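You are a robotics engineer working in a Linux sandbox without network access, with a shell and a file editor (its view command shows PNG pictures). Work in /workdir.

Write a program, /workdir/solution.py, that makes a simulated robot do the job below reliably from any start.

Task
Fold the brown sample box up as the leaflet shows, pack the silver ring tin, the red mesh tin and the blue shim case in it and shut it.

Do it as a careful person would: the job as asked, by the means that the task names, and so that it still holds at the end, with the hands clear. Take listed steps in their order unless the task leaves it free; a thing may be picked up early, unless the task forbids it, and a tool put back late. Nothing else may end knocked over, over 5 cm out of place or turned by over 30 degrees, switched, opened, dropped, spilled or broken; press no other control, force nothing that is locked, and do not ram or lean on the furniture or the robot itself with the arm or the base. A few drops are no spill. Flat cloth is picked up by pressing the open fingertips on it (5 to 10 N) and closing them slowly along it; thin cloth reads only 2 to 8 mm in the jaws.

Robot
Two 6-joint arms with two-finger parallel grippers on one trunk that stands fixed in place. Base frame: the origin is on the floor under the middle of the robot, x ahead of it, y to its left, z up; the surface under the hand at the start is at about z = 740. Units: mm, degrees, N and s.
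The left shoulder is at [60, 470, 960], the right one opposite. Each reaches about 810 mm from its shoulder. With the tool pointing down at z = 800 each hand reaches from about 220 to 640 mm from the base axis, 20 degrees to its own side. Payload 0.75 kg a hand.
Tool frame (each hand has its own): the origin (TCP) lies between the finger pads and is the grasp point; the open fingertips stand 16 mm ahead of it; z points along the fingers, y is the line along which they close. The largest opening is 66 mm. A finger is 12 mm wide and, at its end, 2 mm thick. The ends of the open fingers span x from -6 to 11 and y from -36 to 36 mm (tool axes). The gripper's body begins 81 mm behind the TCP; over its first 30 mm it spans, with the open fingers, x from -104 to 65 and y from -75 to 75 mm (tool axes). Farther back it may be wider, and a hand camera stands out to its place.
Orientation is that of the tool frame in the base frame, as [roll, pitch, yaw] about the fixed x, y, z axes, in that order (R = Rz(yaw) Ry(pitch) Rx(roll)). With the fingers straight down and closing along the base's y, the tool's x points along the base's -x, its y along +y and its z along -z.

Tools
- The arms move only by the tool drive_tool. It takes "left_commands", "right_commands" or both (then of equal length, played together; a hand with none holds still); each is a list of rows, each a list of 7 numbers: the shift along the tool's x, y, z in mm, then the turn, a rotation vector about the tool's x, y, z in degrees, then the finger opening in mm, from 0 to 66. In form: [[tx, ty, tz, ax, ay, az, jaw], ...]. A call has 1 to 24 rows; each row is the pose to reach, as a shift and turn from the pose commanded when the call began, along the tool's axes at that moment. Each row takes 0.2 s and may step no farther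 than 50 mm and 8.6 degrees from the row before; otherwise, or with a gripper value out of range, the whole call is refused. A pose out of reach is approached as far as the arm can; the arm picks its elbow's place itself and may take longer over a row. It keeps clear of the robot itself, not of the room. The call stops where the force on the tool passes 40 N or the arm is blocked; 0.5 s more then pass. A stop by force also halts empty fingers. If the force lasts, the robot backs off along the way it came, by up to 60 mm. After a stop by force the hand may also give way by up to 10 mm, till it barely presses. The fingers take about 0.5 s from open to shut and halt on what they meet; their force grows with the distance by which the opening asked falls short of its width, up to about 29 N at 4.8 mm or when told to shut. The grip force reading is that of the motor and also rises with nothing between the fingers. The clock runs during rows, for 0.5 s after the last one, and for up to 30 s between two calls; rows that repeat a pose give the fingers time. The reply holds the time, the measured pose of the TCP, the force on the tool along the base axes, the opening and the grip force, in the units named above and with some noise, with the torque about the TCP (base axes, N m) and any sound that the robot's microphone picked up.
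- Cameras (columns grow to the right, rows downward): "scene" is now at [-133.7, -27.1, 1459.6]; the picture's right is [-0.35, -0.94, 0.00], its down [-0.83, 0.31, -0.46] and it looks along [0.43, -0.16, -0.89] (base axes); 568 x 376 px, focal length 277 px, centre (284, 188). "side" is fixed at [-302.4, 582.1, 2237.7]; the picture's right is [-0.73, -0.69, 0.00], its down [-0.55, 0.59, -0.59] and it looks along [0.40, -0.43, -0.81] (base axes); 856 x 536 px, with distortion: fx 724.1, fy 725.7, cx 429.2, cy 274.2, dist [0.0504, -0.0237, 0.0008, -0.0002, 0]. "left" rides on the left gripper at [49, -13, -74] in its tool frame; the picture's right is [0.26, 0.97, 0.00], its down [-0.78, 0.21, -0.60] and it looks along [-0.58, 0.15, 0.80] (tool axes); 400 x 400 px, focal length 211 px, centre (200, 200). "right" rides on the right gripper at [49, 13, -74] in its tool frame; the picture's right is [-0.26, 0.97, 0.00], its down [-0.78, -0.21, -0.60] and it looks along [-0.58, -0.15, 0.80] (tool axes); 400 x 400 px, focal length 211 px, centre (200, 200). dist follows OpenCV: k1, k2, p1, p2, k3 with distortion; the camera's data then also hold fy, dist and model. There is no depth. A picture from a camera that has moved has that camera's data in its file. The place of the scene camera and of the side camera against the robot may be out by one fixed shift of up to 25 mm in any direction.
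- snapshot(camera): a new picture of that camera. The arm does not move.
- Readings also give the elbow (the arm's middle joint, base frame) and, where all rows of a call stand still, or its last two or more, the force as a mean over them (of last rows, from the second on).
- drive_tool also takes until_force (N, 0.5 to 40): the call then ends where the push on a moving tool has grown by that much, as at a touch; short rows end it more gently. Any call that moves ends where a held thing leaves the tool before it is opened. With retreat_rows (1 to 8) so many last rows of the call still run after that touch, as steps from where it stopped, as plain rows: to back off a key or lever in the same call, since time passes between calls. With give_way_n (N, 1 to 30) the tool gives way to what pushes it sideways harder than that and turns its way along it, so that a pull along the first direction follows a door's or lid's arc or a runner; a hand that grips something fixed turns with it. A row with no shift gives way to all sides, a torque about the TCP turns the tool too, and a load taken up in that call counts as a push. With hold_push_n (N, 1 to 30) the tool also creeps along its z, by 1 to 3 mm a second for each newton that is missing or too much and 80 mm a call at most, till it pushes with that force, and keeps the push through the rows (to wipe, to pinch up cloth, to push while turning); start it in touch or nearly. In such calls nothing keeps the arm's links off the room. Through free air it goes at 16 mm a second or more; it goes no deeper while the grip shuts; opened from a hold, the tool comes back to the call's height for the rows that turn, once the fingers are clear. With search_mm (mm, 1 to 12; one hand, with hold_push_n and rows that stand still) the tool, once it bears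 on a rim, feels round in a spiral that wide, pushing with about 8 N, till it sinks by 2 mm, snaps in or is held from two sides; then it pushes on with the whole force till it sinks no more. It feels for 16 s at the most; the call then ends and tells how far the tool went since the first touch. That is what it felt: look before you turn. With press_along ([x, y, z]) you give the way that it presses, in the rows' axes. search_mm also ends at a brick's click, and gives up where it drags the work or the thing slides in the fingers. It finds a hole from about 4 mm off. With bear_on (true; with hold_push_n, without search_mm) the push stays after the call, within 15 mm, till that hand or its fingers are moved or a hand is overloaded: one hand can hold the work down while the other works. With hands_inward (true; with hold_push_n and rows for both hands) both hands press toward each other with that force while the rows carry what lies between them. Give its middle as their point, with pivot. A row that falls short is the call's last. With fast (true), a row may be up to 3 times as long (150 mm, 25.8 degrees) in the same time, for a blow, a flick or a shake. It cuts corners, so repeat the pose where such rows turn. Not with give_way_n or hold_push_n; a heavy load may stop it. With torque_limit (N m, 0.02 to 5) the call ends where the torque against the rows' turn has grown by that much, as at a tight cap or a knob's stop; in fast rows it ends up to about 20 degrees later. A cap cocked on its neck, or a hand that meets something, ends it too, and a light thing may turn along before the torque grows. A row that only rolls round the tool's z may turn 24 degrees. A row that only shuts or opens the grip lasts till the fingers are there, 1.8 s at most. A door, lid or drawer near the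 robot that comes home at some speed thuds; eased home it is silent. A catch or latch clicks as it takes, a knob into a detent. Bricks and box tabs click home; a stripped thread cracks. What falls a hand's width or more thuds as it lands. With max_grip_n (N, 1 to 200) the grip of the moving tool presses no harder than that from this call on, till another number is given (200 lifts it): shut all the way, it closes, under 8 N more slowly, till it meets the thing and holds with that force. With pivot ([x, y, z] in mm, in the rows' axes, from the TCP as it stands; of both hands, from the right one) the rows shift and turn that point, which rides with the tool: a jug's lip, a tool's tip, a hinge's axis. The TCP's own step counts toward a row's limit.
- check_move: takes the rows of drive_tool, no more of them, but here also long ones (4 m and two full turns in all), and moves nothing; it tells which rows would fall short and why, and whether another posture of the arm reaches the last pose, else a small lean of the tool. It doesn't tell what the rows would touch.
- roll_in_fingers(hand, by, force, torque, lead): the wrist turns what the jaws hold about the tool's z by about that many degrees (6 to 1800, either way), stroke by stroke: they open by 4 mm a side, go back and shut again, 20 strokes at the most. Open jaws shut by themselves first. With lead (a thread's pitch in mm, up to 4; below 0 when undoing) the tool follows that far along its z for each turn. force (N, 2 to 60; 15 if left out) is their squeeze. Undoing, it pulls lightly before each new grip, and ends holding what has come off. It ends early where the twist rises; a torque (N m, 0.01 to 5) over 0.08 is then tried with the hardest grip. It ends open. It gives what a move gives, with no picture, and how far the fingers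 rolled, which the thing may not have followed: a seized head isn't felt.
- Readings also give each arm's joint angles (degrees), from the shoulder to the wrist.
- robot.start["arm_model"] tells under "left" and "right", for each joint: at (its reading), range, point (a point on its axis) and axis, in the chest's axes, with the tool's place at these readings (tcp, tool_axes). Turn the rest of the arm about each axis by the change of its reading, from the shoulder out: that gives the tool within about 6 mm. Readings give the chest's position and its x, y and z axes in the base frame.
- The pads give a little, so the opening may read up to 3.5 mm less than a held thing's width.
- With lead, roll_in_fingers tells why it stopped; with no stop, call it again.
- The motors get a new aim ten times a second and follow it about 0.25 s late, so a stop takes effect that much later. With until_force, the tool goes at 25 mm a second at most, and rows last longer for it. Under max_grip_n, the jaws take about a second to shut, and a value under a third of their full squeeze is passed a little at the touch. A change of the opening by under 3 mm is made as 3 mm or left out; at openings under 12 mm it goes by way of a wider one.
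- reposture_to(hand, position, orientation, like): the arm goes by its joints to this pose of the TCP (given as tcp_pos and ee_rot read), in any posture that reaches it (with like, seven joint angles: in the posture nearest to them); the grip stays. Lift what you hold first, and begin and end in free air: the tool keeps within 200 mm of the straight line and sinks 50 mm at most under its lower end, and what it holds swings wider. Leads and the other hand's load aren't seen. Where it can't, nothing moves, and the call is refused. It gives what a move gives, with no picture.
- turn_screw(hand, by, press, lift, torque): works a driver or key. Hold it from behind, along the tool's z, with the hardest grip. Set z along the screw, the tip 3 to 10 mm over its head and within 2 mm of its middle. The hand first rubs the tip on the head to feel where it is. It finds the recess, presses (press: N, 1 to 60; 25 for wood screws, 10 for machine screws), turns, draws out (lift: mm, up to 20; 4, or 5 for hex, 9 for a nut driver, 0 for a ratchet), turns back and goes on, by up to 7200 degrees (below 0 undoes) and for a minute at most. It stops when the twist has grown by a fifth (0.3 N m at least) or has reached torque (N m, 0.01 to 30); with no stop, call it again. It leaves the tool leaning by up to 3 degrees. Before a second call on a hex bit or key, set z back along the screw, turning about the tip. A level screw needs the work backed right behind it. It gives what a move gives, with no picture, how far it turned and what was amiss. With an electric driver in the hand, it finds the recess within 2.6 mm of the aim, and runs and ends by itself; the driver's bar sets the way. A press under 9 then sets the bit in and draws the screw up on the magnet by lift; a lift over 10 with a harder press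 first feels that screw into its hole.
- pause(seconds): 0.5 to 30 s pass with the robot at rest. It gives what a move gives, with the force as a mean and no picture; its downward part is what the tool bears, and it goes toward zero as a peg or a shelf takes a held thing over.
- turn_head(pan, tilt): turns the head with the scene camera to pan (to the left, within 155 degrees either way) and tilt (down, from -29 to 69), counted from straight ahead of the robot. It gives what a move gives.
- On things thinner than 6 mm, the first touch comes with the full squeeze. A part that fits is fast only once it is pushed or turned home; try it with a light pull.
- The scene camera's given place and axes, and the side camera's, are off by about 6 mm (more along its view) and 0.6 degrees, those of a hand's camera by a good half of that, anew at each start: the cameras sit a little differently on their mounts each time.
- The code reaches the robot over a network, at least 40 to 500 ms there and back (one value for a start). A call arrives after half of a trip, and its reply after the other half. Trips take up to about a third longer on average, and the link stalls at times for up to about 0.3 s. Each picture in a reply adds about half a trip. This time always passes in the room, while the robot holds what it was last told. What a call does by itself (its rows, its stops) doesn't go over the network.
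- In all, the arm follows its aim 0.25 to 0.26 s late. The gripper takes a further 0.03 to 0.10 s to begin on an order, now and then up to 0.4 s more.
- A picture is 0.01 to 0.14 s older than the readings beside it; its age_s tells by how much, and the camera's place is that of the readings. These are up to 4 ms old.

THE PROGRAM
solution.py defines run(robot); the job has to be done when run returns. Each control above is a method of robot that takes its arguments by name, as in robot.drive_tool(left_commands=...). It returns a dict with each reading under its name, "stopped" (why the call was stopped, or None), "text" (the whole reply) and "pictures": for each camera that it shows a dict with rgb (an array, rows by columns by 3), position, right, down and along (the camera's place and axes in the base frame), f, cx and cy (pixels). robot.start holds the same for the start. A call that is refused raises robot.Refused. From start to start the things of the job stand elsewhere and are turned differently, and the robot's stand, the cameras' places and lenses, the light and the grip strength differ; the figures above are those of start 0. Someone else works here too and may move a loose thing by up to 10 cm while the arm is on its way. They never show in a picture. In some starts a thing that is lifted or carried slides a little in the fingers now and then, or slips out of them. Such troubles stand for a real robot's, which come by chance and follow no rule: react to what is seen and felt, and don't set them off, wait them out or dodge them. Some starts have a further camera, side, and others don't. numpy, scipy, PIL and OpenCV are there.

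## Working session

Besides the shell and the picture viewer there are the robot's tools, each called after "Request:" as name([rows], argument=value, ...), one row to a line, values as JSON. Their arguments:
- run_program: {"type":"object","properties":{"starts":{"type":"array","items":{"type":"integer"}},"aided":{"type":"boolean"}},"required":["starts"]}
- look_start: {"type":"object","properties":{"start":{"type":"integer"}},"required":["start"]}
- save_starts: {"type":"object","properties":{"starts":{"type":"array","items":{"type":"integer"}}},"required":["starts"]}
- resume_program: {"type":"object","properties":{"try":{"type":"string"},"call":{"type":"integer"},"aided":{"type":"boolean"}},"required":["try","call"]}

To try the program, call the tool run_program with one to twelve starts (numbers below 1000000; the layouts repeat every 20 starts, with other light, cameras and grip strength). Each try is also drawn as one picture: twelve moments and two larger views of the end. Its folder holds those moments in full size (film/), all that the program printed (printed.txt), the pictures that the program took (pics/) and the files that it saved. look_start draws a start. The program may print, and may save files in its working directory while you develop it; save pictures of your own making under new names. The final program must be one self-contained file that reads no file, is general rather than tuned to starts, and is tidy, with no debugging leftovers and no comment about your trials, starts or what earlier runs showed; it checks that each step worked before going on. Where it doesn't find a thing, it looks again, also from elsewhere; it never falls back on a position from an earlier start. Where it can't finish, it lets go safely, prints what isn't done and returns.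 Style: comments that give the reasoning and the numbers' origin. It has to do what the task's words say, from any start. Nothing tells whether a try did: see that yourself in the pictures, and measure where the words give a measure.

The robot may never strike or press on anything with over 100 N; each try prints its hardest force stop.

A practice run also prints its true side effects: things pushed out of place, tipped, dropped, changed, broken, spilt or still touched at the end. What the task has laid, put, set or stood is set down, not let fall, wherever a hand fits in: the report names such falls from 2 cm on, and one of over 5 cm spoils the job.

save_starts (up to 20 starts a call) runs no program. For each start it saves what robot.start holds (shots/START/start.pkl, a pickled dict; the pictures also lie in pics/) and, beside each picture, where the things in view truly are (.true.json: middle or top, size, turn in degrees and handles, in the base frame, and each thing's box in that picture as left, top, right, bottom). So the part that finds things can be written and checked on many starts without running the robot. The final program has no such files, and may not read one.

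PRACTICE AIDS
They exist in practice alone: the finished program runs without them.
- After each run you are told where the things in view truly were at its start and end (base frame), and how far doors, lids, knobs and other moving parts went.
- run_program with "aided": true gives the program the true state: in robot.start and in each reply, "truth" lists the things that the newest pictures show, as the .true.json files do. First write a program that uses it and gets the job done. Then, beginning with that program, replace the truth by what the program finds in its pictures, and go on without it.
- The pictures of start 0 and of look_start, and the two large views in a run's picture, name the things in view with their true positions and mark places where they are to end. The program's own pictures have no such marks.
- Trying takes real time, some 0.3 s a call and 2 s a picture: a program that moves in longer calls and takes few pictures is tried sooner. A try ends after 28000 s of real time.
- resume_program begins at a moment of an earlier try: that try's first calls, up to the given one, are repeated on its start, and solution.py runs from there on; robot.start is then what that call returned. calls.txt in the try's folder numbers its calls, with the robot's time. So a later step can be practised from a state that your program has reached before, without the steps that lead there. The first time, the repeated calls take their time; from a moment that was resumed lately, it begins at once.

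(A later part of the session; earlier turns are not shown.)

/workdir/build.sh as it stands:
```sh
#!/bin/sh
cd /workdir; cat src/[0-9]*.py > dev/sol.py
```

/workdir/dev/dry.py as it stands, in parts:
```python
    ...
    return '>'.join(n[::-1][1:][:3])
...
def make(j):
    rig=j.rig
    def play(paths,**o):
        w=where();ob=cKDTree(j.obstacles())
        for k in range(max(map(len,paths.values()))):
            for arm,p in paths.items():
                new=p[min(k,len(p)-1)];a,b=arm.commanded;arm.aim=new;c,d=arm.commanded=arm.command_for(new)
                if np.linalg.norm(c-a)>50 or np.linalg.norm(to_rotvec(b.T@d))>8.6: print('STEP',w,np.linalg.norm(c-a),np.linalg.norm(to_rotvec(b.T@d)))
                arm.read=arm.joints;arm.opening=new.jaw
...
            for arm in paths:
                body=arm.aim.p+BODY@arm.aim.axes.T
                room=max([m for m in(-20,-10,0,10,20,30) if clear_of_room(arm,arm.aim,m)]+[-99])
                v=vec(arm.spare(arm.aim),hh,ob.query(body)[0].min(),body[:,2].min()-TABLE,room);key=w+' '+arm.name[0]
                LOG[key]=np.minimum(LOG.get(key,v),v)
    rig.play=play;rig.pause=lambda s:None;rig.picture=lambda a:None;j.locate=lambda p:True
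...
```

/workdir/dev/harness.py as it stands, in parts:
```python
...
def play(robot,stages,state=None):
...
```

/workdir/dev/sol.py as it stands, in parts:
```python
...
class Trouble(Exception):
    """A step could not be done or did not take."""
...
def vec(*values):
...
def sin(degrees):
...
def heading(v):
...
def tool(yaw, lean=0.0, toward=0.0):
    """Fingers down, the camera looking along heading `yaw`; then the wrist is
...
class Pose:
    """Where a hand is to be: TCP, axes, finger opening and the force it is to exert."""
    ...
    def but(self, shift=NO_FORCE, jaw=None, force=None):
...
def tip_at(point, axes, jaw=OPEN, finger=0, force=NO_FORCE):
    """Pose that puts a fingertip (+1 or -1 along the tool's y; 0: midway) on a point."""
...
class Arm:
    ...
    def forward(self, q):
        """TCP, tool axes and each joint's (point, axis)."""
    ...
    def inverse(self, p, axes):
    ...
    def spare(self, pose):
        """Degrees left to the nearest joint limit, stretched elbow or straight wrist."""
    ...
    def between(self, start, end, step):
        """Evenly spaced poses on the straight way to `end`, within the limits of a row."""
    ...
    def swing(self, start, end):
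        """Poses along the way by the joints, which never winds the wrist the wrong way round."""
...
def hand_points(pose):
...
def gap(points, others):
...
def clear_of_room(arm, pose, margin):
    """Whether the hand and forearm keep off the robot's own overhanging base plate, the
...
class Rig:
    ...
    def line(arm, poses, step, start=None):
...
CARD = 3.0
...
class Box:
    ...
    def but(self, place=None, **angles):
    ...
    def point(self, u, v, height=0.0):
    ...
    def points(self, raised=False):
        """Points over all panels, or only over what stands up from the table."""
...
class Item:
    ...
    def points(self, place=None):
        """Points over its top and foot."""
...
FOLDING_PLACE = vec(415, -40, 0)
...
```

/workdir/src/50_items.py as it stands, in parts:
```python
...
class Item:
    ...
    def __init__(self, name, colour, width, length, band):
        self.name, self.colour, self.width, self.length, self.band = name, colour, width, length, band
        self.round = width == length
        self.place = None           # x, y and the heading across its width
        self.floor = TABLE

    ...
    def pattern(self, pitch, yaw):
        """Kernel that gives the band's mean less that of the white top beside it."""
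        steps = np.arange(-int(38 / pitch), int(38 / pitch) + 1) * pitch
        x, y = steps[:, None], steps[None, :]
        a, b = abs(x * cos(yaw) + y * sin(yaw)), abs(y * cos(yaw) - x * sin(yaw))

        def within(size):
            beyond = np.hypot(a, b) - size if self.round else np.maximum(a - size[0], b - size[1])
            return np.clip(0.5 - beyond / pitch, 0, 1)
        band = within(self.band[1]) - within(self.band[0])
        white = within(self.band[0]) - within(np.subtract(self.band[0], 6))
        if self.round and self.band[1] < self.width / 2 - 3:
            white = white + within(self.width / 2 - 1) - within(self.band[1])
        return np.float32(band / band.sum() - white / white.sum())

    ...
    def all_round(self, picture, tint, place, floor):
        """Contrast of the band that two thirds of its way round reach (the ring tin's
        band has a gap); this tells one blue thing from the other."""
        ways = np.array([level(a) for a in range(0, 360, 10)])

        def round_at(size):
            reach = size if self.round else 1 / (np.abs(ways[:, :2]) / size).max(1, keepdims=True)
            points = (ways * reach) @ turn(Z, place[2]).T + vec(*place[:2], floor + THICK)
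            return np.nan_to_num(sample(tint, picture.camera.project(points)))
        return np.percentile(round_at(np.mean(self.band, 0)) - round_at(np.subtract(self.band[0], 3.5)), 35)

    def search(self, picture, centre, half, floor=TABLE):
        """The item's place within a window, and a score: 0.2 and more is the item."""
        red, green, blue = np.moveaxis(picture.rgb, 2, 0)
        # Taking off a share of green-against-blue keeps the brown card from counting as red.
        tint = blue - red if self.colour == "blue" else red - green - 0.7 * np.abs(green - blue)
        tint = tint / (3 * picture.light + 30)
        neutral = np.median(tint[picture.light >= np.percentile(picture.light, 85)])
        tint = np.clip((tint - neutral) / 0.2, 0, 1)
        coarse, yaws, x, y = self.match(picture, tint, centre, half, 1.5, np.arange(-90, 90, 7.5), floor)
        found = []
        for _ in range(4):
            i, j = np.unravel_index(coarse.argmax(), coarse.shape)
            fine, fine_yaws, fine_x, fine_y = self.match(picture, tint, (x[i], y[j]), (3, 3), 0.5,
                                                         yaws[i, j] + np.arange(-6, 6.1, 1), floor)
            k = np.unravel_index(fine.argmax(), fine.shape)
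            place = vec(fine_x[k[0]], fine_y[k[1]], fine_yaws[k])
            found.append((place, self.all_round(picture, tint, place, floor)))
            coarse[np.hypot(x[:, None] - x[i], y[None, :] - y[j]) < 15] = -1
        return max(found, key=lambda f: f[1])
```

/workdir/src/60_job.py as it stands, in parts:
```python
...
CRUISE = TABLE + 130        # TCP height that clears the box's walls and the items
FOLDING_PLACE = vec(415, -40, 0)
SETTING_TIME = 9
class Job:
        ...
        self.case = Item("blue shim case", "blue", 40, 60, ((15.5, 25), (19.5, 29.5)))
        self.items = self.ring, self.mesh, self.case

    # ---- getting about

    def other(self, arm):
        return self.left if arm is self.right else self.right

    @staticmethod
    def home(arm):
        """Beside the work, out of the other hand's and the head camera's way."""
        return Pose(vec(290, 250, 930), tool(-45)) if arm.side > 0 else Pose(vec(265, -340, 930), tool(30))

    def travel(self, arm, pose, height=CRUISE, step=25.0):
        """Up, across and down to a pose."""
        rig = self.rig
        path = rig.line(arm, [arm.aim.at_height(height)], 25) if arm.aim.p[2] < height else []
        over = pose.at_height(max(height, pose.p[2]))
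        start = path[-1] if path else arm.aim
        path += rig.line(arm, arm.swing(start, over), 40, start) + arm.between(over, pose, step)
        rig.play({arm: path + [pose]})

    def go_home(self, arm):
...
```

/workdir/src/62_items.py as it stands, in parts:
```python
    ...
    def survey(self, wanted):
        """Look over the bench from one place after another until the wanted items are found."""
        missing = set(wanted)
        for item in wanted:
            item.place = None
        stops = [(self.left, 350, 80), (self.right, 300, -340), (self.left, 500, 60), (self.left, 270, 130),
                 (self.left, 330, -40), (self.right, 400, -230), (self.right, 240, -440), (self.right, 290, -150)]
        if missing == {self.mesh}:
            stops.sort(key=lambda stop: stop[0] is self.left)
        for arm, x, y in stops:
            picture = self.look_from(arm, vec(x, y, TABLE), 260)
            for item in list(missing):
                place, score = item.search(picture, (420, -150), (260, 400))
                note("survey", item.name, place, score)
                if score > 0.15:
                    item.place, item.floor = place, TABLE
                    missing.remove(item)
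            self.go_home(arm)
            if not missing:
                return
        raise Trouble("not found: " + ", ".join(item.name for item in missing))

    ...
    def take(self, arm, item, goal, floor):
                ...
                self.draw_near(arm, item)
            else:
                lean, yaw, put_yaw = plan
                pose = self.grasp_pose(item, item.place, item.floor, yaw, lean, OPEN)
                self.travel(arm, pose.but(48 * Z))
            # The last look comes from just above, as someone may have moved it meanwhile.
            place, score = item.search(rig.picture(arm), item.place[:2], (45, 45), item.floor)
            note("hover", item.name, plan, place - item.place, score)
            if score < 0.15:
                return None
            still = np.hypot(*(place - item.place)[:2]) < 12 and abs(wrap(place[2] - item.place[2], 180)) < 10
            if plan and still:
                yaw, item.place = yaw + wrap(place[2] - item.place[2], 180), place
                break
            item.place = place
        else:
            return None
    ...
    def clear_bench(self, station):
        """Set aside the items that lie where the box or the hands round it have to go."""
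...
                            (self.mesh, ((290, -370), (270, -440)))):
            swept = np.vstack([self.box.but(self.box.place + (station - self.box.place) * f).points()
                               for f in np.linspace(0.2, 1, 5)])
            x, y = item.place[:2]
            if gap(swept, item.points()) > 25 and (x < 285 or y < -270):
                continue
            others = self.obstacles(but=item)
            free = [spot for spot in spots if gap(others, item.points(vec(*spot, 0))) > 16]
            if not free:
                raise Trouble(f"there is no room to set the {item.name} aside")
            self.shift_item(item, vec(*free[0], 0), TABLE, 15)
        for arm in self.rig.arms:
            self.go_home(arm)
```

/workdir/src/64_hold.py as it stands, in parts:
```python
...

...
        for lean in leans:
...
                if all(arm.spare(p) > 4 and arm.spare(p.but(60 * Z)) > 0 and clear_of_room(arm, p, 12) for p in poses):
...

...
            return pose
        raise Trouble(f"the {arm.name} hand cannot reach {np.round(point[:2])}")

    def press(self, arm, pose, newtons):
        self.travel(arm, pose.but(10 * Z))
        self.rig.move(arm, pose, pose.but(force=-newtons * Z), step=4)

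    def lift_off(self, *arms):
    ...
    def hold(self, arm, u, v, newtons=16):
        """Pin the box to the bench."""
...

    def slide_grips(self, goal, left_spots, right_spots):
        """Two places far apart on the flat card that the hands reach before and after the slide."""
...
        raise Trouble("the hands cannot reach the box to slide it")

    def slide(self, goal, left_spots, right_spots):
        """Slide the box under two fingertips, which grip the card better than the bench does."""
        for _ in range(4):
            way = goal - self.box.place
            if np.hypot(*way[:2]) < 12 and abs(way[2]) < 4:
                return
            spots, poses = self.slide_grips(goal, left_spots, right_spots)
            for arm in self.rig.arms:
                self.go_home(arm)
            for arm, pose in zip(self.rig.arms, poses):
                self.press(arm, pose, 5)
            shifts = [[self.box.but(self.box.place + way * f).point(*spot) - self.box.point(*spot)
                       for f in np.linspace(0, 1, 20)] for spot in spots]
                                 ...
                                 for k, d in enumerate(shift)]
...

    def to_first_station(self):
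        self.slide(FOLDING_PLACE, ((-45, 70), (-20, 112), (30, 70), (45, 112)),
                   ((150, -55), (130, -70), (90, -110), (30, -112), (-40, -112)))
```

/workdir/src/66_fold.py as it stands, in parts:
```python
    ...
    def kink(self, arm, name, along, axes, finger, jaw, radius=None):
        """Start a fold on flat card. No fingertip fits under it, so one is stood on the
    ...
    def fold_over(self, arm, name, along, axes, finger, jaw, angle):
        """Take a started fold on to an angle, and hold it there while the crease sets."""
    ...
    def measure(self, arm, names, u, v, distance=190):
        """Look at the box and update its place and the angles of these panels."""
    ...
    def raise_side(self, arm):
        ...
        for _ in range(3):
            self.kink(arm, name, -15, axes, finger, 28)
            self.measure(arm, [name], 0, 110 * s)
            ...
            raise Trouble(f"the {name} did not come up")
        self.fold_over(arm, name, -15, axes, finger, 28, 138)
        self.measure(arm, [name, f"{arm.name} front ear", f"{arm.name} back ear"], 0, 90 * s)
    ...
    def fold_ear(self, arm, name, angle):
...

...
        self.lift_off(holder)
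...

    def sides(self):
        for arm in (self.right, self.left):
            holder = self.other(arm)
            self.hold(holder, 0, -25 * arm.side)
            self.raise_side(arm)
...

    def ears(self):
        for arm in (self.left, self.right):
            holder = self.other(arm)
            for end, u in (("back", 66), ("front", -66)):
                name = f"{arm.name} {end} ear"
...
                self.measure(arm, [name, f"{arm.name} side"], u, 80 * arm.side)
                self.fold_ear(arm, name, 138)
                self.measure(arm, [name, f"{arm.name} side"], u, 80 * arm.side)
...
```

```bash
cd /workdir; python3 - <<'E'
import re
def sub(f,a,b):
    s=open(f).read();assert s.count(a)==1,(f,a,s.count(a));open(f,'w').write(s.replace(a,b))
sub('src/60_job.py','vec(415, -50, 0)','vec(415, -40, 0)')
s=open('src/64_hold.py').read()
a=s.index('    @staticmethod\n    def pressing_pose');b=s.index('    def press(self')
s=s[:a]+'''    def pressing_poses(self, arm, points, leans):
        """Ways to stand shut fingers on the first point that also reach the others. The hand
        leans toward its own shoulder, which gives reach and leaves room for the other hand."""
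        toward, obstacles = heading(arm.shoulder - points[0]), self.obstacles()
        for lean in leans:
            for yaw in (-90, -135, 180, 135, 90):
                axes = tool(toward + yaw * arm.side, lean, toward)
                poses = [tip_at(p + 2 * sin(lean) * Z, axes, 0) for p in points]
                if all(arm.spare(p) > 4 and arm.spare(p.but(60 * Z)) > 0 and clear_of_room(arm, p, 12) for p in poses):
                    if gap(obstacles, hand_points(poses[0])[hand_points(poses[0])[:, 2] > points[0][2] + 6]) > 5:
                        yield poses[0]

    def pressing_pose(self, arm, point, leans):
        for pose in self.pressing_poses(arm, [point], leans):
            return pose
        raise Trouble(f"the {arm.name} hand cannot reach {np.round(point[:2])}")

'''+s[b:]
a=s.index('    def slide_grips');b=s.index('    def slide(self')
s=s[:a]+'''    def slide_grips(self, goal, left_spots, right_spots):
        """Two places far apart on the flat card that the hands reach before and after the slide."""
        left, right = ([(spot, pose) for spot in spots for pose in self.pressing_poses(
            arm, [box.point(*spot, CARD) for box in (self.box, self.box.but(goal))], (15, 25, 35))]
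            for arm, spots in ((self.left, left_spots), (self.right, right_spots)))
        for right_spot, right_pose in right:
            for left_spot, left_pose in left:
                if gap(hand_points(left_pose), hand_points(right_pose)) > 45:
                    return (left_spot, right_spot), (left_pose, right_pose)
        raise Trouble("the hands cannot reach the box to slide it")

'''+s[b:]
open('src/64_hold.py','w').write(s)
sub('src/64_hold.py','((150, -55), (130, -70), (90, -110), (30, -112))','((150, -55), (130, -70), (90, -110), (30, -112), (-40, -112))')
s=open('src/66_fold.py').read()
a=s.index('    def sides(self)')
s=s[:a]+'''    def let_go(self, holder):
        self.go_home(self.other(holder))
        self.lift_off(holder)
        self.go_home(holder)

    def sides(self):
        for arm in (self.right, self.left):
            holder = self.other(arm)
            self.hold(holder, 0, -25 * arm.side)
            self.raise_side(arm)
            self.let_go(holder)

    def ears(self):
        for arm in (self.left, self.right):
            holder = self.other(arm)
            for end, u in (("back", 66), ("front", -66)):
                name = f"{arm.name} {end} ear"
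                self.hold(holder, -95 if u > 0 else 40, -35 * arm.side, 10)
                self.measure(arm, [name, f"{arm.name} side"], u, 80 * arm.side)
                self.fold_ear(arm, name, 138)
                self.measure(arm, [name, f"{arm.name} side"], u, 80 * arm.side)
                self.let_go(holder)
'''
s=s.replace('self.kink(arm, name, 0, axes','self.kink(arm, name, -15, axes').replace('self.fold_over(arm, name, 0, axes','self.fold_over(arm, name, -15, axes')
open('src/66_fold.py','w').write(s)
sub('src/62_items.py','''        for item, spots in ((self.ring, ((262, 150), (350, 150))), (self.case, ((352, 148), (262, 148))),
                            (self.mesh, ((290, -370), (270, -440)))):''','''        for item, spots in ((self.ring, ((255, 150), (345, 155))), (self.case, ((345, 150), (255, 150))),
                            (self.mesh, ((290, -370), (270, -440)))):''')
sub('src/62_items.py','(x < 375 or y < -270)','(x < 285 or y < -270)')
sub('dev/dry.py',"H=[hand_points(a.aim) for a in rig.arms];hh=gap(*H)","H=[np.vstack([hand_points(a.aim),fore(a)]) for a in rig.arms];hh=gap(*H)")
sub('dev/dry.py',"def make(j):","""def fore(a):
    L=a.forward(a.inverse(a.aim.p,a.aim.axes))[2];f=np.linspace(L[2][0],L[3][0],14)
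    return np.vstack([f+30*d for d in(X,-X,Y,-Y,Z,-Z)])
def make(j):""")
E
./build.sh; python3 dev/t7.py 2>&1 | tail -70
```

```text
spare, hand-hand, body-things, body-table, room
hold>press l                                                           [ 12. 258.  17.  60.  30.]
raise_side:right side>kink:right side>travel r                         [ 28.  56. 914.  63.   0.]
raise_side:right side>kink:right side r                                [ 27.  85. 902.  51.   0.]
raise_side:right side>fold_over:right side>travel r                    [28. 56. 82. 61.  0.]
let_go>lift_off l                                                      [ 12. 239.  17.  60.  30.]
hold>press r                                                           [  5. 233.  17.  60.  30.]
let_go>lift_off r                                                      [  5. 213.  17.  60.  30.]
fold_ear:left front ear l                                              [ 22.  17.  69. 101.  30.]
fold_ear:right front ear r                                             [ 24.  16.  69. 101.  30.]
0 [('sil', [255.0, 150.0], (0, -60, -15)), ('blu', [345.0, 150.0], (0, (-66.0), (-90.0)))]
1 [('sil', [255.0, 150.0], (0, -60, -15)), ('blu', [345.0, 150.0], (0, (-68.0), (-90.0)))]
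2 [('sil', [255.0, 150.0], (20, -15, -60)), ('blu', [345.0, 150.0], (0, (-58.0), (-90.0)))]
3 [('sil', [255.0, 150.0], (10, -15, -45)), ('blu', [345.0, 150.0], (-20, (-89.0), (-90.0)))]
4 [('sil', [255.0, 150.0], (0, -60, -15)), ('blu', [345.0, 150.0], (0, (-75.0), (-90.0)))]
5 [('sil', [255.0, 150.0], (0, -60, -15)), ('blu', [345.0, 150.0], (0, (-54.0), (-90.0)))]
6 [('sil', [255.0, 150.0], (0, -60, -15)), ('blu', [345.0, 150.0], (0, (-91.0), (-90.0)))]
7 [('sil', [255.0, 150.0], (0, -60, -15)), ('blu', [345.0, 150.0], (-10, (-96.0), (-90.0)))]
8 [('sil', [255.0, 150.0], (0, -60, -15)), ('blu', [345.0, 150.0], None)]
9 [('sil', [255.0, 150.0], (0, -60, -15)), ('blu', [345.0, 150.0], (0, (-104.0), (-90.0)))]
10 [('sil', [255.0, 150.0], (10, -30, -45)), ('blu', [345.0, 150.0], (0, (-67.0), (-90.0)))]
11 [('blu', [345.0, 150.0], (0, (-47.0), (-90.0)))]
12 [('sil', [255.0, 150.0], (10, -30, -45)), ('blu', [345.0, 150.0], (-20, (-115.0), (-90.0)))]
13 [('sil', [255.0, 150.0], (0, -60, -15)), ('blu', [345.0, 150.0], (0, (-101.0), (-90.0)))]
14 [('sil', [255.0, 150.0], (0, -45, -15)), ('blu', [345.0, 150.0], (0, (-102.0), (-90.0)))]
15 [('sil', [255.0, 150.0], (0, -60, -15)), ('blu', [345.0, 150.0], (-20, (-83.0), (-90.0)))]
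16 [('sil', [255.0, 150.0], (0, -60, -15)), ('blu', [345.0, 150.0], (0, (-56.0), (-90.0)))]
17 [('sil', [255.0, 150.0], (0, -60, -15)), ('blu', [345.0, 150.0], (-20, (-63.0), (-90.0)))]
18 [('sil', [255.0, 150.0], (0, -60, -15)), ('blu', [345.0, 150.0], (0, (-94.0), (-90.0)))]
19 [('sil', [255.0, 150.0], (0, -60, -15)), ('blu', [345.0, 150.0], None)]
spare, hand-hand, body-things, body-table, room
slide>press>travel r                                                   [  7.  47.  70.  80. -10.]
slide r                                                                [  5.  49.  62.  70. -10.]
```

```bash
cd /workdir; python3 - <<'E'
def sub(f,a,b):
    s=open(f).read();assert s.count(a)==1,(f,a,s.count(a));open(f,'w').write(s.replace(a,b))
s=open('src/66_fold.py').read()
a=s.index('    def ears(self)')
s=s[:a]+'''    def ears(self):
        for end, u in (("front", -66), ("back", 66)):
            for arm in (self.left, self.right):
                holder, name = self.other(arm), f"{arm.name} {end} ear"
                self.hold(holder, -1.4 * u, -35 * arm.side, 10)
                self.measure(arm, [name, f"{arm.name} side"], u, 80 * arm.side)
                self.fold_ear(arm, name, 138)
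                self.measure(arm, [name, f"{arm.name} side"], u, 80 * arm.side)
                self.let_go(holder)
'''
open('src/66_fold.py','w').write(s)
sub('src/64_hold.py','''[box.point(*spot, CARD) for box in (self.box, self.box.but(goal))]''','''[box.point(*spot, CARD) for box in stages]''')
sub('src/64_hold.py','''        left, right = ([(spot''','''        stages = [self.box.but(place) for place in np.linspace(self.box.place, goal, 4)]
        left, right = ([(spot''')
sub('src/60_job.py','''        path += rig.line(arm, arm.swing(start, over), 40, start) + arm.between(over, pose, step)
''','''        across = arm.swing(start, over)
        if not all(clear_of_room(arm, p, 8) for p in across[:-1]):
            # The way cuts the leaflet's corner: go round by the middle of the bench.
            middle = across[len(across) // 2]
            middle = Pose(vec(330, -170, middle.p[2]), middle.axes, middle.jaw)
            across = arm.swing(start, middle) + arm.swing(middle, over)
        path += rig.line(arm, across, 40, start) + arm.between(over, pose, step)
''')
E
./build.sh; python3 dev/t7.py 2>&1 | grep -v "^[0-9]* \[.*)\]$"; python3 dev/t6.py
```

```text
spare, hand-hand, body-things, body-table, room
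hold>press l                                                           [  8. 258.  16.  60.  30.]
raise_side:right side>kink:right side>travel r                         [ 28.  56. 914.  63.   0.]
raise_side:right side>kink:right side r                                [ 27.  85. 902.  51.   0.]
raise_side:right side>fold_over:right side>travel r                    [28. 56. 82. 61.  0.]
let_go>lift_off l                                                      [  8. 239.  16.  60.  30.]
hold>press r                                                           [  5. 233.  16.  60.  30.]
let_go>lift_off r                                                      [  5. 213.  16.  60.  30.]
spare, hand-hand, body-things, body-table, room
slide>press>travel r                                                   [ 6. 28. 70. 80.  0.]
slide r                                                                [ 4. 49. 62. 70.  0.]
0008 r  | 0.11 x                      | 0.02 x                      | 0.33 [ -7.  -23.   -4.5]    0.4
0012 r  | 0.08 x                      | 0.01 x                      | 0.35 [ -9.5 -24.5  -5. ]    0.3
0016 r  | 0.00 x                      | 0.01 x                      | 0.56 [19.5  0.  -1.5]       0.3
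0020 r  | 0.01 x                      | 0.00 [ 0.   7.5 14. ]       | 0.13 x                      0.3
0024 r  | 0.02 x                      | 0.00 [ 2.5  6.  14. ]       | 0.00 x                      0.3
0029 l  | 0.01 x                      | 0.01 x                      | 0.00 x                      0.3
0033 l  | 0.00 x                      | 0.01 [12.5 11.  14. ]       | 0.06 x                      0.3
0037 l  | -0.00 x                      | 0.07 [ 4.  1. 14.]          | 0.00 x                      0.3
0041 l  | 0.03 x                      | 0.00 x                      | 0.04 x                      0.3
0047 l  | 0.76 [ 2.5 -3.   3. ]       | 0.05 [ 6.5 -7.5 14. ]       | 0.04 [ 4. -1.  3.]          0.3
0049 l  | 0.80 [ 2. -3.  3.]          | 0.05 [ 6.5 -9.5 14. ]       | 0.01 [ 3.5 -1.5  2. ]       0.3
0051 l  | 0.17 x                      | 0.00 [ 7.  10.5 14. ]       | 0.87 [ 1.  -0.5  0.5]       0.3
0053 l  | 0.31 x                      | 0.01 x                      | 0.91 [ 0.5 -0.5  0.5]       0.3
0055 r  | 0.26 [-0.5  1.   3. ]       | 0.96 [ 4.5 -1.  14. ]       | 0.28 [ 0.   2.  -0.5]       0.3
0057 r  | 0.17 [-0.5  6.5  3. ]       | 0.96 [ 5.  -0.5 14. ]       | 0.22 [ 2.   6.5 -0.5]       0.3
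0008 r  | 0.08 x                      | 0.01 x                      | 0.83 [ 0.5 -9.5  0.5]       0.3
0012 r  | 0.32 x                      | 0.00 x                      | 0.75 [-4.5 -9.5 -0.5]       0.3
0016 r  | 0.51 [ 5.5 -0.5  8. ]       | 0.00 x                      | 0.15 [  0.5 -24.  -21. ]    0.3
0020 r  | 0.02 x                      | 0.01 x                      | 0.00 x                      0.3
0025 l  | -0.01 x                      | 0.01 x                      | 0.00 x                      0.3
0029 l  | 0.00 x                      | 0.01 x                      | 0.01 x                      0.3
0033 l  | -0.00 x                      | 0.11 [-5.5  3.   6. ]       | 0.00 x                      0.3
0037 l  | 0.02 x                      | 0.01 [-8.5 49.   6. ]       | 0.04 x                      0.3
0042 l  | 0.89 [-5. -1.  8.]          | 0.14 [-5.5 -3.   6. ]       | 0.00 [  7.   -9.5 -89.5]    0.3
0044 l  | 0.87 [-5. -1.  8.]          | 0.15 [-6.  -2.5  6. ]       | 0.00 x                      0.3
0046 l  | 0.26 x                      | 0.01 x                      | 0.98 [-6.  -2.5  0.5]       0.3
0048 l  | 0.70 x                      | 0.01 x                      | 0.96 [-5.5 -2.   0.5]       0.3
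0050 r  | 0.38 [-3.   7.5  8. ]       | 0.97 [-4.5  1.   6. ]       | 0.36 [ 1.   7.  -1.5]       0.3
0052 r  | 0.35 [-1.5  8.5  8. ]       | 0.99 [-4.   0.5  6. ]       | 0.37 [ 3.5  9.  -0.5]       0.3
0008 r  | 0.57 x                      | 0.04 x                      | 0.65 [ -7.5 -36.    0. ]    0.3
0012 r  | 0.68 x                      | 0.04 x                      | 0.72 [ -8.5 -29.   -1. ]    0.3
0016 r  | 0.00 x                      | 0.00 x                      | 0.00 [ -5.5 -17.5 -46. ]    0.3
0021 r  | 0.01 x                      | 0.00 x                      | 0.00 [-10.5  11.5 -90. ]    0.3
0025 r  | 0.01 x                      | 0.00 x                      | 0.01 x                      0.3
0030 l  | 0.01 x                      | 0.01 x                      | 0.00 x                      0.3
0034 l  | 0.00 x                      | 0.02 x                      | 0.00 [ 0.5 -2.  58. ]       0.3
0038 l  | -0.10 x                      | 0.05 [0. 6. 7.]             | 0.00 x                      0.3
0042 l  | -0.00 x                      | 0.07 [-2.  0.  7.]          | 0.01 x                      0.3
0047 l  | 0.05 x                      | 0.02 x                      | 0.32 [-3. -3.  0.]          0.3
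0050 l  | 0.96 [ -3.   -1.5 -23. ]    | 0.03 [-2.  -4.5  7. ]       | 0.99 [-2.5 -1.   0. ]       0.3
0052 l  | 0.89 [ -3.  -2. -23.]       | 0.06 [-3. -7.  7.]          | 0.99 [-2.  -1.5  0. ]       0.3
0054 l  | 0.27 x                      | 0.00 x                      | 0.97 [-3.5  0.  -1. ]       0.3
0056 l  | 0.24 x                      | 0.00 x                      | 0.96 [-3.5  0.  -1. ]       0.3
0058 r  | 0.18 [ -1.5   4.  -23. ]    | 0.84 [-1.   0.5  7. ]       | 0.45 [ 0.  3. -2.]          0.3
0060 r  | 0.13 [ -0.5   7.5 -23. ]    | 0.94 [-0.5  0.5  7. ]       | 0.33 [ 2.  7. -2.]          0.3
```

```bash
cd /workdir; python3 - <<'E'
def sub(f,a,b):
    s=open(f).read();assert s.count(a)==1,(f,a,s.count(a));open(f,'w').write(s.replace(a,b))
sub('src/50_items.py','''        return np.percentile(round_at(np.mean(self.band, 0)) - round_at(np.subtract(self.band[0], 3.5)), 35)
''','''        beside = round_at(np.subtract(self.band[0], 3.5))
        if self.white_rim:
            beside = np.maximum(beside, round_at(self.band[1] + 3.5))
        return np.percentile(round_at(np.mean(self.band, 0)) - beside, 35)
''')
sub('src/50_items.py','''        if self.round and self.band[1] < self.width / 2 - 3:''','''        if self.white_rim:''')
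sub('src/50_items.py','''        self.round = width == length
''','''        self.round = width == length
        self.white_rim = self.round and band[1] < width / 2 - 3
''')
E
./build.sh; python3 dev/t6.py | cut -c1-110
```

```text
0008 r  | 0.00 x                      | 0.02 x                      | 0.33 [ -7.  -23.   -4.5]    0.3
0012 r  | -0.00 x                      | 0.01 x                      | 0.35 [ -9.5 -24.5  -5. ]    0.3
0016 r  | 0.00 x                      | 0.01 x                      | 0.56 [19.5  0.  -1.5]       0.3
0020 r  | -0.01 x                      | 0.00 [ 0.   7.5 14. ]       | 0.13 x                      0.3
0024 r  | 0.00 x                      | 0.00 [ 2.5  6.  14. ]       | 0.00 x                      0.3
0029 l  | 0.00 x                      | 0.01 x                      | 0.00 x                      0.3
0033 l  | -0.02 x                      | 0.01 [12.5 11.  14. ]       | 0.06 x                      0.3
0037 l  | -0.02 x                      | 0.07 [ 4.  1. 14.]          | 0.00 x                      0.3
0041 l  | 0.00 x                      | 0.00 x                      | 0.04 x                      0.3
0047 l  | 0.76 [ 2.5 -3.   3. ]       | 0.05 [ 6.5 -7.5 14. ]       | 0.04 [ 4. -1.  3.]          0.3
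0049 l  | 0.80 [ 2. -3.  3.]          | 0.05 [ 6.5 -9.5 14. ]       | 0.01 [ 3.5 -1.5  2. ]       0.3
0051 l  | 0.00 x                      | 0.00 [ 7.  10.5 14. ]       | 0.87 [ 1.  -0.5  0.5]       0.4
0053 l  | 0.00 x                      | 0.01 x                      | 0.91 [ 0.5 -0.5  0.5]       0.3
0055 r  | 0.18 [-0.5  1.   3. ]       | 0.96 [ 4.5 -1.  14. ]       | 0.28 [ 0.   2.  -0.5]       0.3
0057 r  | 0.11 [-0.5  6.5  3. ]       | 0.96 [ 5.  -0.5 14. ]       | 0.22 [ 2.   6.5 -0.5]       0.3
0008 r  | 0.00 x                      | 0.01 x                      | 0.83 [ 0.5 -9.5  0.5]       0.3
0012 r  | -0.01 x                      | 0.00 x                      | 0.75 [-4.5 -9.5 -0.5]       0.3
0016 r  | 0.47 [ 5.5 -0.5  8. ]       | 0.00 x                      | 0.15 [  0.5 -24.  -21. ]    0.3
0020 r  | -0.01 x                      | 0.01 x                      | 0.00 x                      0.3
0025 l  | -0.01 x                      | 0.01 x                      | 0.00 x                      0.3
0029 l  | -0.01 x                      | 0.01 x                      | 0.01 x                      0.3
0033 l  | -0.00 x                      | 0.11 [-5.5  3.   6. ]       | 0.00 x                      0.3
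0037 l  | -0.02 x                      | 0.01 [-8.5 49.   6. ]       | 0.04 x                      0.3
0042 l  | 0.89 [-5. -1.  8.]          | 0.14 [-5.5 -3.   6. ]       | 0.00 [  7.   -9.5 -89.5]    0.3
0044 l  | 0.87 [-5. -1.  8.]          | 0.15 [-6.  -2.5  6. ]       | 0.00 x                      0.3
0046 l  | 0.04 x                      | 0.01 x                      | 0.98 [-6.  -2.5  0.5]       0.3
0048 l  | 0.13 x                      | 0.01 x                      | 0.96 [-5.5 -2.   0.5]       0.3
0050 r  | 0.29 [-3.   7.5  8. ]       | 0.97 [-4.5  1.   6. ]       | 0.36 [ 1.   7.  -1.5]       0.3
0052 r  | 0.31 [-1.5  8.5  8. ]       | 0.99 [-4.   0.5  6. ]       | 0.37 [ 3.5  9.  -0.5]       0.3
0008 r  | 0.05 x                      | 0.04 x                      | 0.65 [ -7.5 -36.    0. ]    0.3
0012 r  | 0.02 x                      | 0.04 x                      | 0.72 [ -8.5 -29.   -1. ]    0.3
0016 r  | 0.00 x                      | 0.00 x                      | 0.00 [ -5.5 -17.5 -46. ]    0.3
0021 r  | 0.00 x                      | 0.00 x                      | 0.00 [-10.5  11.5 -90. ]    0.3
0025 r  | -0.01 x                      | 0.00 x                      | 0.01 x                      0.3
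0030 l  | 0.00 x                      | 0.01 x                      | 0.00 x                      0.3
0034 l  | 0.00 x                      | 0.02 x                      | 0.00 [ 0.5 -2.  58. ]       0.3
0038 l  | -0.10 x                      | 0.05 [0. 6. 7.]             | 0.00 x                      0.3
0042 l  | -0.05 x                      | 0.07 [-2.  0.  7.]          | 0.01 x                      0.3
0047 l  | -0.00 x                      | 0.02 x                      | 0.32 [-3. -3.  0.]          0.3
0050 l  | 0.92 [ -3.   -1.5 -23. ]    | 0.03 [-2.  -4.5  7. ]       | 0.99 [-2.5 -1.   0. ]       0.3
0052 l  | 0.89 [ -3.  -2. -23.]       | 0.06 [-3. -7.  7.]          | 0.99 [-2.  -1.5  0. ]       0.3
0054 l  | 0.01 x                      | 0.00 x                      | 0.97 [-3.5  0.  -1. ]       0.3
0056 l  | 0.02 x                      | 0.00 x                      | 0.96 [-3.5  0.  -1. ]       0.3
0058 r  | 0.10 [ -1.5   4.  -23. ]    | 0.84 [-1.   0.5  7. ]       | 0.45 [ 0.  3. -2.]          0.3
0060 r  | 0.08 [ -0.5   7.5 -23. ]    | 0.94 [-0.5  0.5  7. ]       | 0.33 [ 2.  7. -2.]          0.3
```

```bash
cd /workdir; sed -i 's/score > 0\.15/score > SEEN/; s/score < 0\.15/score < SEEN/' src/62_items.py; sed -i 's/^THICK = 18.0 .*/&\nSEEN = 0.25         # a true match scores 0.75 or more from near by, a false one under 0.15/; s/and a score: 0.2 and more is the item\./and how well it matches there./' src/50_items.py; ./build.sh; cat > solution.py <<'E'
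import sys; sys.path.insert(0,'/workdir/dev')
from harness import *
def run(robot): play(robot,['get_ready','calibrate','survey(j.items)','clear_bench(FOLDING_PLACE)','to_first_station','sides','ears'])
E
```

```text
(no output)
```

Request:
run_program(starts=[0], aided=true)

```text
start 0: the program ran to its end; ended at 336 s after 144 calls; force stops 0; side effects: sample box is still touched; picture: runs/014_start0/film.png
truly, at the start (base frame, mm): brown sample box middle [336.0, -141.0, 741.0], turned -76.0 degrees; silver ring tin middle [269.0, 116.0, 749.0], turned -93.0 degrees; brown sample box inside top [338.0, -141.0, 743.0], turned -76.0 degrees; red mesh tin middle [301.0, -361.0, 749.0], turned -104.0 degrees; blue shim case middle [430.0, 79.0, 749.0], turned -66.0 degrees; brown sample box left back ear middle [398.0, -10.0, 741.0], turned to 0.0 degrees (shut 90.0, open 0.0); brown sample box left side middle [310.0, -31.0, 741.0], turned to 0.0 degrees (shut 90.0, open 0.0); brown sample box left lid wing middle [486.0, 1.0, 741.0], turned to 0.0 degrees (shut 90.0, open 0.0); brown sample box left front ear middle [220.0, -53.0, 741.0], turned to -0.0 degrees (shut 90.0, open 0.0); brown sample box back wall middle [425.0, -120.0, 741.0], turned to -0.0 degrees (shut 90.0, open 0.0); brown sample box right side middle [363.0, -251.0, 741.0], turned to 0.0 degrees (shut 90.0, open 0.0); brown sample box right back ear middle [450.0, -230.0, 741.0], turned to 0.0 degrees (shut 90.0, open 0.0); brown sample box lid middle [508.0, -100.0, 741.0], turned to -0.0 degrees (shut 90.0, open 0.0); brown sample box right front ear middle [272.0, -273.0, 741.0], turned to -0.0 degrees (shut 90.0, open 0.0); brown sample box front wall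 middle [248.0, -162.0, 741.0], turned to -0.0 degrees (shut 90.0, open 0.0); brown sample box wall top middle [224.0, -168.0, 741.0], turned to -0.0 degrees (shut 90.0, open 0.0)
truly, at the end (base frame, mm): brown sample box middle [410.0, -48.0, 741.0], turned -88.0 degrees; silver ring tin middle [255.0, 152.0, 749.0], turned -48.0 degrees; brown sample box inside top [412.0, -48.0, 743.0], turned -88.0 degrees; red mesh tin middle [301.0, -361.0, 749.0], turned -104.0 degrees; blue shim case middle [345.0, 144.0, 749.0], turned -91.0 degrees; brown sample box left side middle [406.0, 65.0, 742.0], turned to 0.0 degrees (shut 90.0, open 0.0); brown sample box front wall middle [320.0, -52.0, 742.0], turned to 0.0 degrees (shut 90.0, open 0.0); brown sample box back wall middle [501.0, -44.0, 741.0], turned to 0.0 degrees (shut 90.0, open 0.0); brown sample box wall top middle [295.0, -53.0, 742.0], turned to -0.0 degrees (shut 90.0, open 0.0); brown sample box left front ear middle [313.0, 61.0, 742.0], turned to 0.0 degrees (shut 90.0, open 0.0); brown sample box left back ear middle [496.0, 69.0, 742.0], turned to 0.0 degrees (shut 90.0, open 0.0); brown sample box right side middle [415.0, -161.0, 742.0], turned to 0.1 degrees (shut 90.0, open 0.0); brown sample box inner wall middle [271.0, -54.0, 742.0], turned to -0.0 degrees (shut 90.0, open 0.0); brown sample box right back ear middle [505.0, -157.0, 742.0], turned to 0.0 degrees (shut 90.0, open 0.0); brown sample box right front ear middle [322.0, -165.0, 742.0], turned to 0.0 degrees (shut 90.0, open 0.0); brown sample box lid middle [587.0, -41.0, 741.0], turned to -0.0 degrees (shut 90.0, open 0.0)
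truly, parts that move: brown sample box left back ear turns from 90 (shut) to 0 (open) degrees: 0 at the start, 0 to 0 on the way, 0 at the end; brown sample box left side turns from 90 (shut) to 0 (open) degrees: 0 at the start, 0 to 0 on the way, 0 at the end; brown sample box left lid wing turns from 90 (shut) to 0 (open) degrees: 0 at the start, 0 to 0 on the way, 0 at the end; brown sample box left front ear turns from 90 (shut) to 0 (open) degrees: -0 at the start, -0 to -0 on the way, 0 at the end; brown sample box back wall turns from 90 (shut) to 0 (open) degrees: -0 at the start, -0 to -0 on the way, 0 at the end; brown sample box right side turns from 90 (shut) to 0 (open) degrees: 0 at the start, 0 to 0.4 on the way, 0.1 at the end; brown sample box right back ear turns from 90 (shut) to 0 (open) degrees: 0 at the start, 0 to 0 on the way, 0 at the end; brown sample box lid turns from 90 (shut) to 0 (open) degrees: -0 at the start, -0 to -0 on the way, -0 at the end
```

```bash
cd /workdir; cut -c1-230 runs/014_start0/log.txt | tail -n +18
```

```text
[45] === saved calibrate call 45 t 96.4 T[336, -141, 741] 14 t0 
[47] survey blue shim case [431.5  80.5  24.5] 0.93
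[47] survey red mesh tin [ 308.5 -355.5    0. ] 0.05
[47] survey silver ring tin [272.  115.5   0. ] 0.87
[50] survey red mesh tin [ 306.5 -362.     0. ] 0.82
[51] === saved surveyjitems call 51 t 110.3 T[336, -141, 741] 14 t0 
[53] hover silver ring tin (0, -60, -15) [-1.  0.  0.] 0.79
[55] at grasp l tip [ -5.7 267.3   3. ] err [-1.2  1.5 -1. ] F [-0.3  1.6  3. ] jaw 65.9 T[336, -141, 741] 14 t0 
[56] gripped l tip [ -5.6 267.4   2.8] err [-1.2  1.6 -1.2] F [-0.   2.4  2.8] jaw 53.1 T[336, -141, 741] 14 t0 
[60] over goal 12 l tip [-11.1 303.3  15.5] err [ 0.5  0.1 -0.5] F [ 1.  -7.2 -4.8] jaw 53.1 T[336, -141, 741] 14 t0 
[61] down l tip [-11.3 305.4   2.9] err [ 0.3  2.2 -1.1] F [0.7 1.3 7.3] jaw 53.1 T[336, -141, 741] 14 t0 
[65] after silver ring tin [2.  1.5 0. ] 0.85
[67] hover blue shim case (0, np.float64(-65.5), np.float64(-90.0)) [0.5 0.  0. ] 0.98
[72] at grasp l tip [143.  193.5   3.6] err [-0.2  0.8 -0.4] F [-0.  -0.2  1.9] jaw 56.3 T[336, -141, 741] 14 t0 
[73] gripped l tip [142.6 194.6   1.1] err [-0.6  1.8 -2.9] F [ 3.6 -9.   3.1] jaw 39.3 T[336, -141, 741] 14 t0 
[76] over goal 12 l tip [ 75.7 281.6  16.4] err [0.  0.3 0.4] F [ 0.2  1.6 -4.5] jaw 39.3 T[336, -141, 741] 14 t0 
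[77] down l tip [ 77.  278.8   7. ] err [ 1.3 -2.5  3. ] F [-1.7  4.1  4.2] jaw 39.3 T[336, -141, 741] 14 t0 
[81] after blue shim case [ 0.5 -4.5 -1. ] 0.89
[83] === saved clear_benchFOLDING_PLACE call 83 t 164.3 T[336, -141, 741] 14 t0 
[92] slid l tip [ 73.9 162.7   3.4] err [ 3.1  3.9 -0.1] F [ 0.9 -9.8  1.6] jaw 0.0 T[407, -54, 742] 4 t0 
[92] slid r tip [230.   -9.8   3.1] err [ 0.5  0.  -0.4] F [-13.5  -5.6   6. ] jaw 0.0 T[407, -54, 742] 4 t0 
[97] locate [ -4.1 -12.    4.5] [410.9 -52.    4.5] 1.0 111 T[407, -53, 742] 4 t0 
[105] slid l tip [-33.6  87.1   3.4] err [ 0.7  2.  -0.1] F [  2.4 -10.2   1. ] jaw 0.0 T[411, -49, 742] 3 t0 
[105] slid r tip [151.3 -54.8   2.8] err [ 1.1  0.3 -0.7] F [-3.8  0.2  5. ] jaw 0.0 T[411, -49, 742] 3 t0 
[110] locate [-0.4 -7.5  2.6] [414.6 -47.5   2.6] 1.0 107 T[411, -49, 742] 2 t0 
[110] === saved to_first_station call 110 t 246.9 T[411, -49, 742] 2 t0 
[115] locate [-0.5 -0.9  0.3] [414.1 -48.5   2.9] 0.97 151 T[411, -49, 741] 2 t0 
[120] bench 0.33 [ -13.2 -136.6    0.3]
[121] kinked r tip [-23.7 -97.7  37.6] err [-8.8  9.1 -2.4] F [-1.  -1.6 -5.6] jaw 27.9 T[411, -49, 741] 2 t0 
[123] let go r tip [ -14.  -128.7   44.6] err [ 0.9  0.2 -0.4] F [ 7.5  4.4 -4.6] jaw 27.9 T[411, -49, 741] 2 t0 
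[125] locate [-0.2  0.6 -0. ] [413.9 -47.9   2.9] 0.97 154 T[411, -48, 741] 2 t0 
[130] bench 0.7 [ -12.4 -136.     0.7]
[131] kinked r tip [-23.5 -97.7  37.9] err [-8.5  9.2 -2.5] F [-0.7 -0.3 -4.2] jaw 27.9 T[411, -48, 741] 2 t0 
[133] let go r tip [ -16.1 -128.3   45.1] err [-1.1  0.5 -0.3] F [ 6.7  4.5 -4.5] jaw 27.9 T[411, -48, 741] 2 t0 
[135] locate [-0.2  0.  -0. ] [413.7 -47.9   2.9] 0.97 153 T[411, -48, 741] 2 t0 
[139] bench 0.38 [ -17.5 -138.5    0.4]
[140] kinked r tip [-24.1 -98.1  37.2] err [-9.2  8.7 -2.9] F [ 0.3 -0.6 -5.1] jaw 27.9 T[411, -48, 741] 2 t0 
[142] let go r tip [ -15.2 -128.5   45.2] err [-0.3  0.3  0.1] F [ 7.3  3.8 -4.5] jaw 27.9 T[411, -48, 741] 2 t0 
[144] locate [0.3 0.3 0. ] [414.1 -47.6   2.9] 0.96 152 T[410, -48, 741] 2 t0 
[144] Traceback (most recent call last):
  File "/workdir/dev/harness.py", line 55, in play
    else: eval('j.'+st+('' if '(' in st else '()'),{**vars(sol),'j':j});save(''.join(c for c in st if c.isalnum() or c=='_'))
          ~~~~^^^^^^^^^^^^^^^^^^^^^^^^^^^^^^^^^^^^^^^^^^^^^^^^^^^^^^^^^
  File "<string>", line 1, in <module>
  File "/workdir/dev/sol.py", line 1298, in sides
    self.raise_side(arm)
    ~~~~~~~~~~~~~~~^^^^^
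  File "/workdir/dev/sol.py", line 1257, in raise_side
    raise Trouble(f"the {name} did not come up")
sol.Trouble: the right side did not come up

[144] T[410, -48, 741] 2 t0 
```

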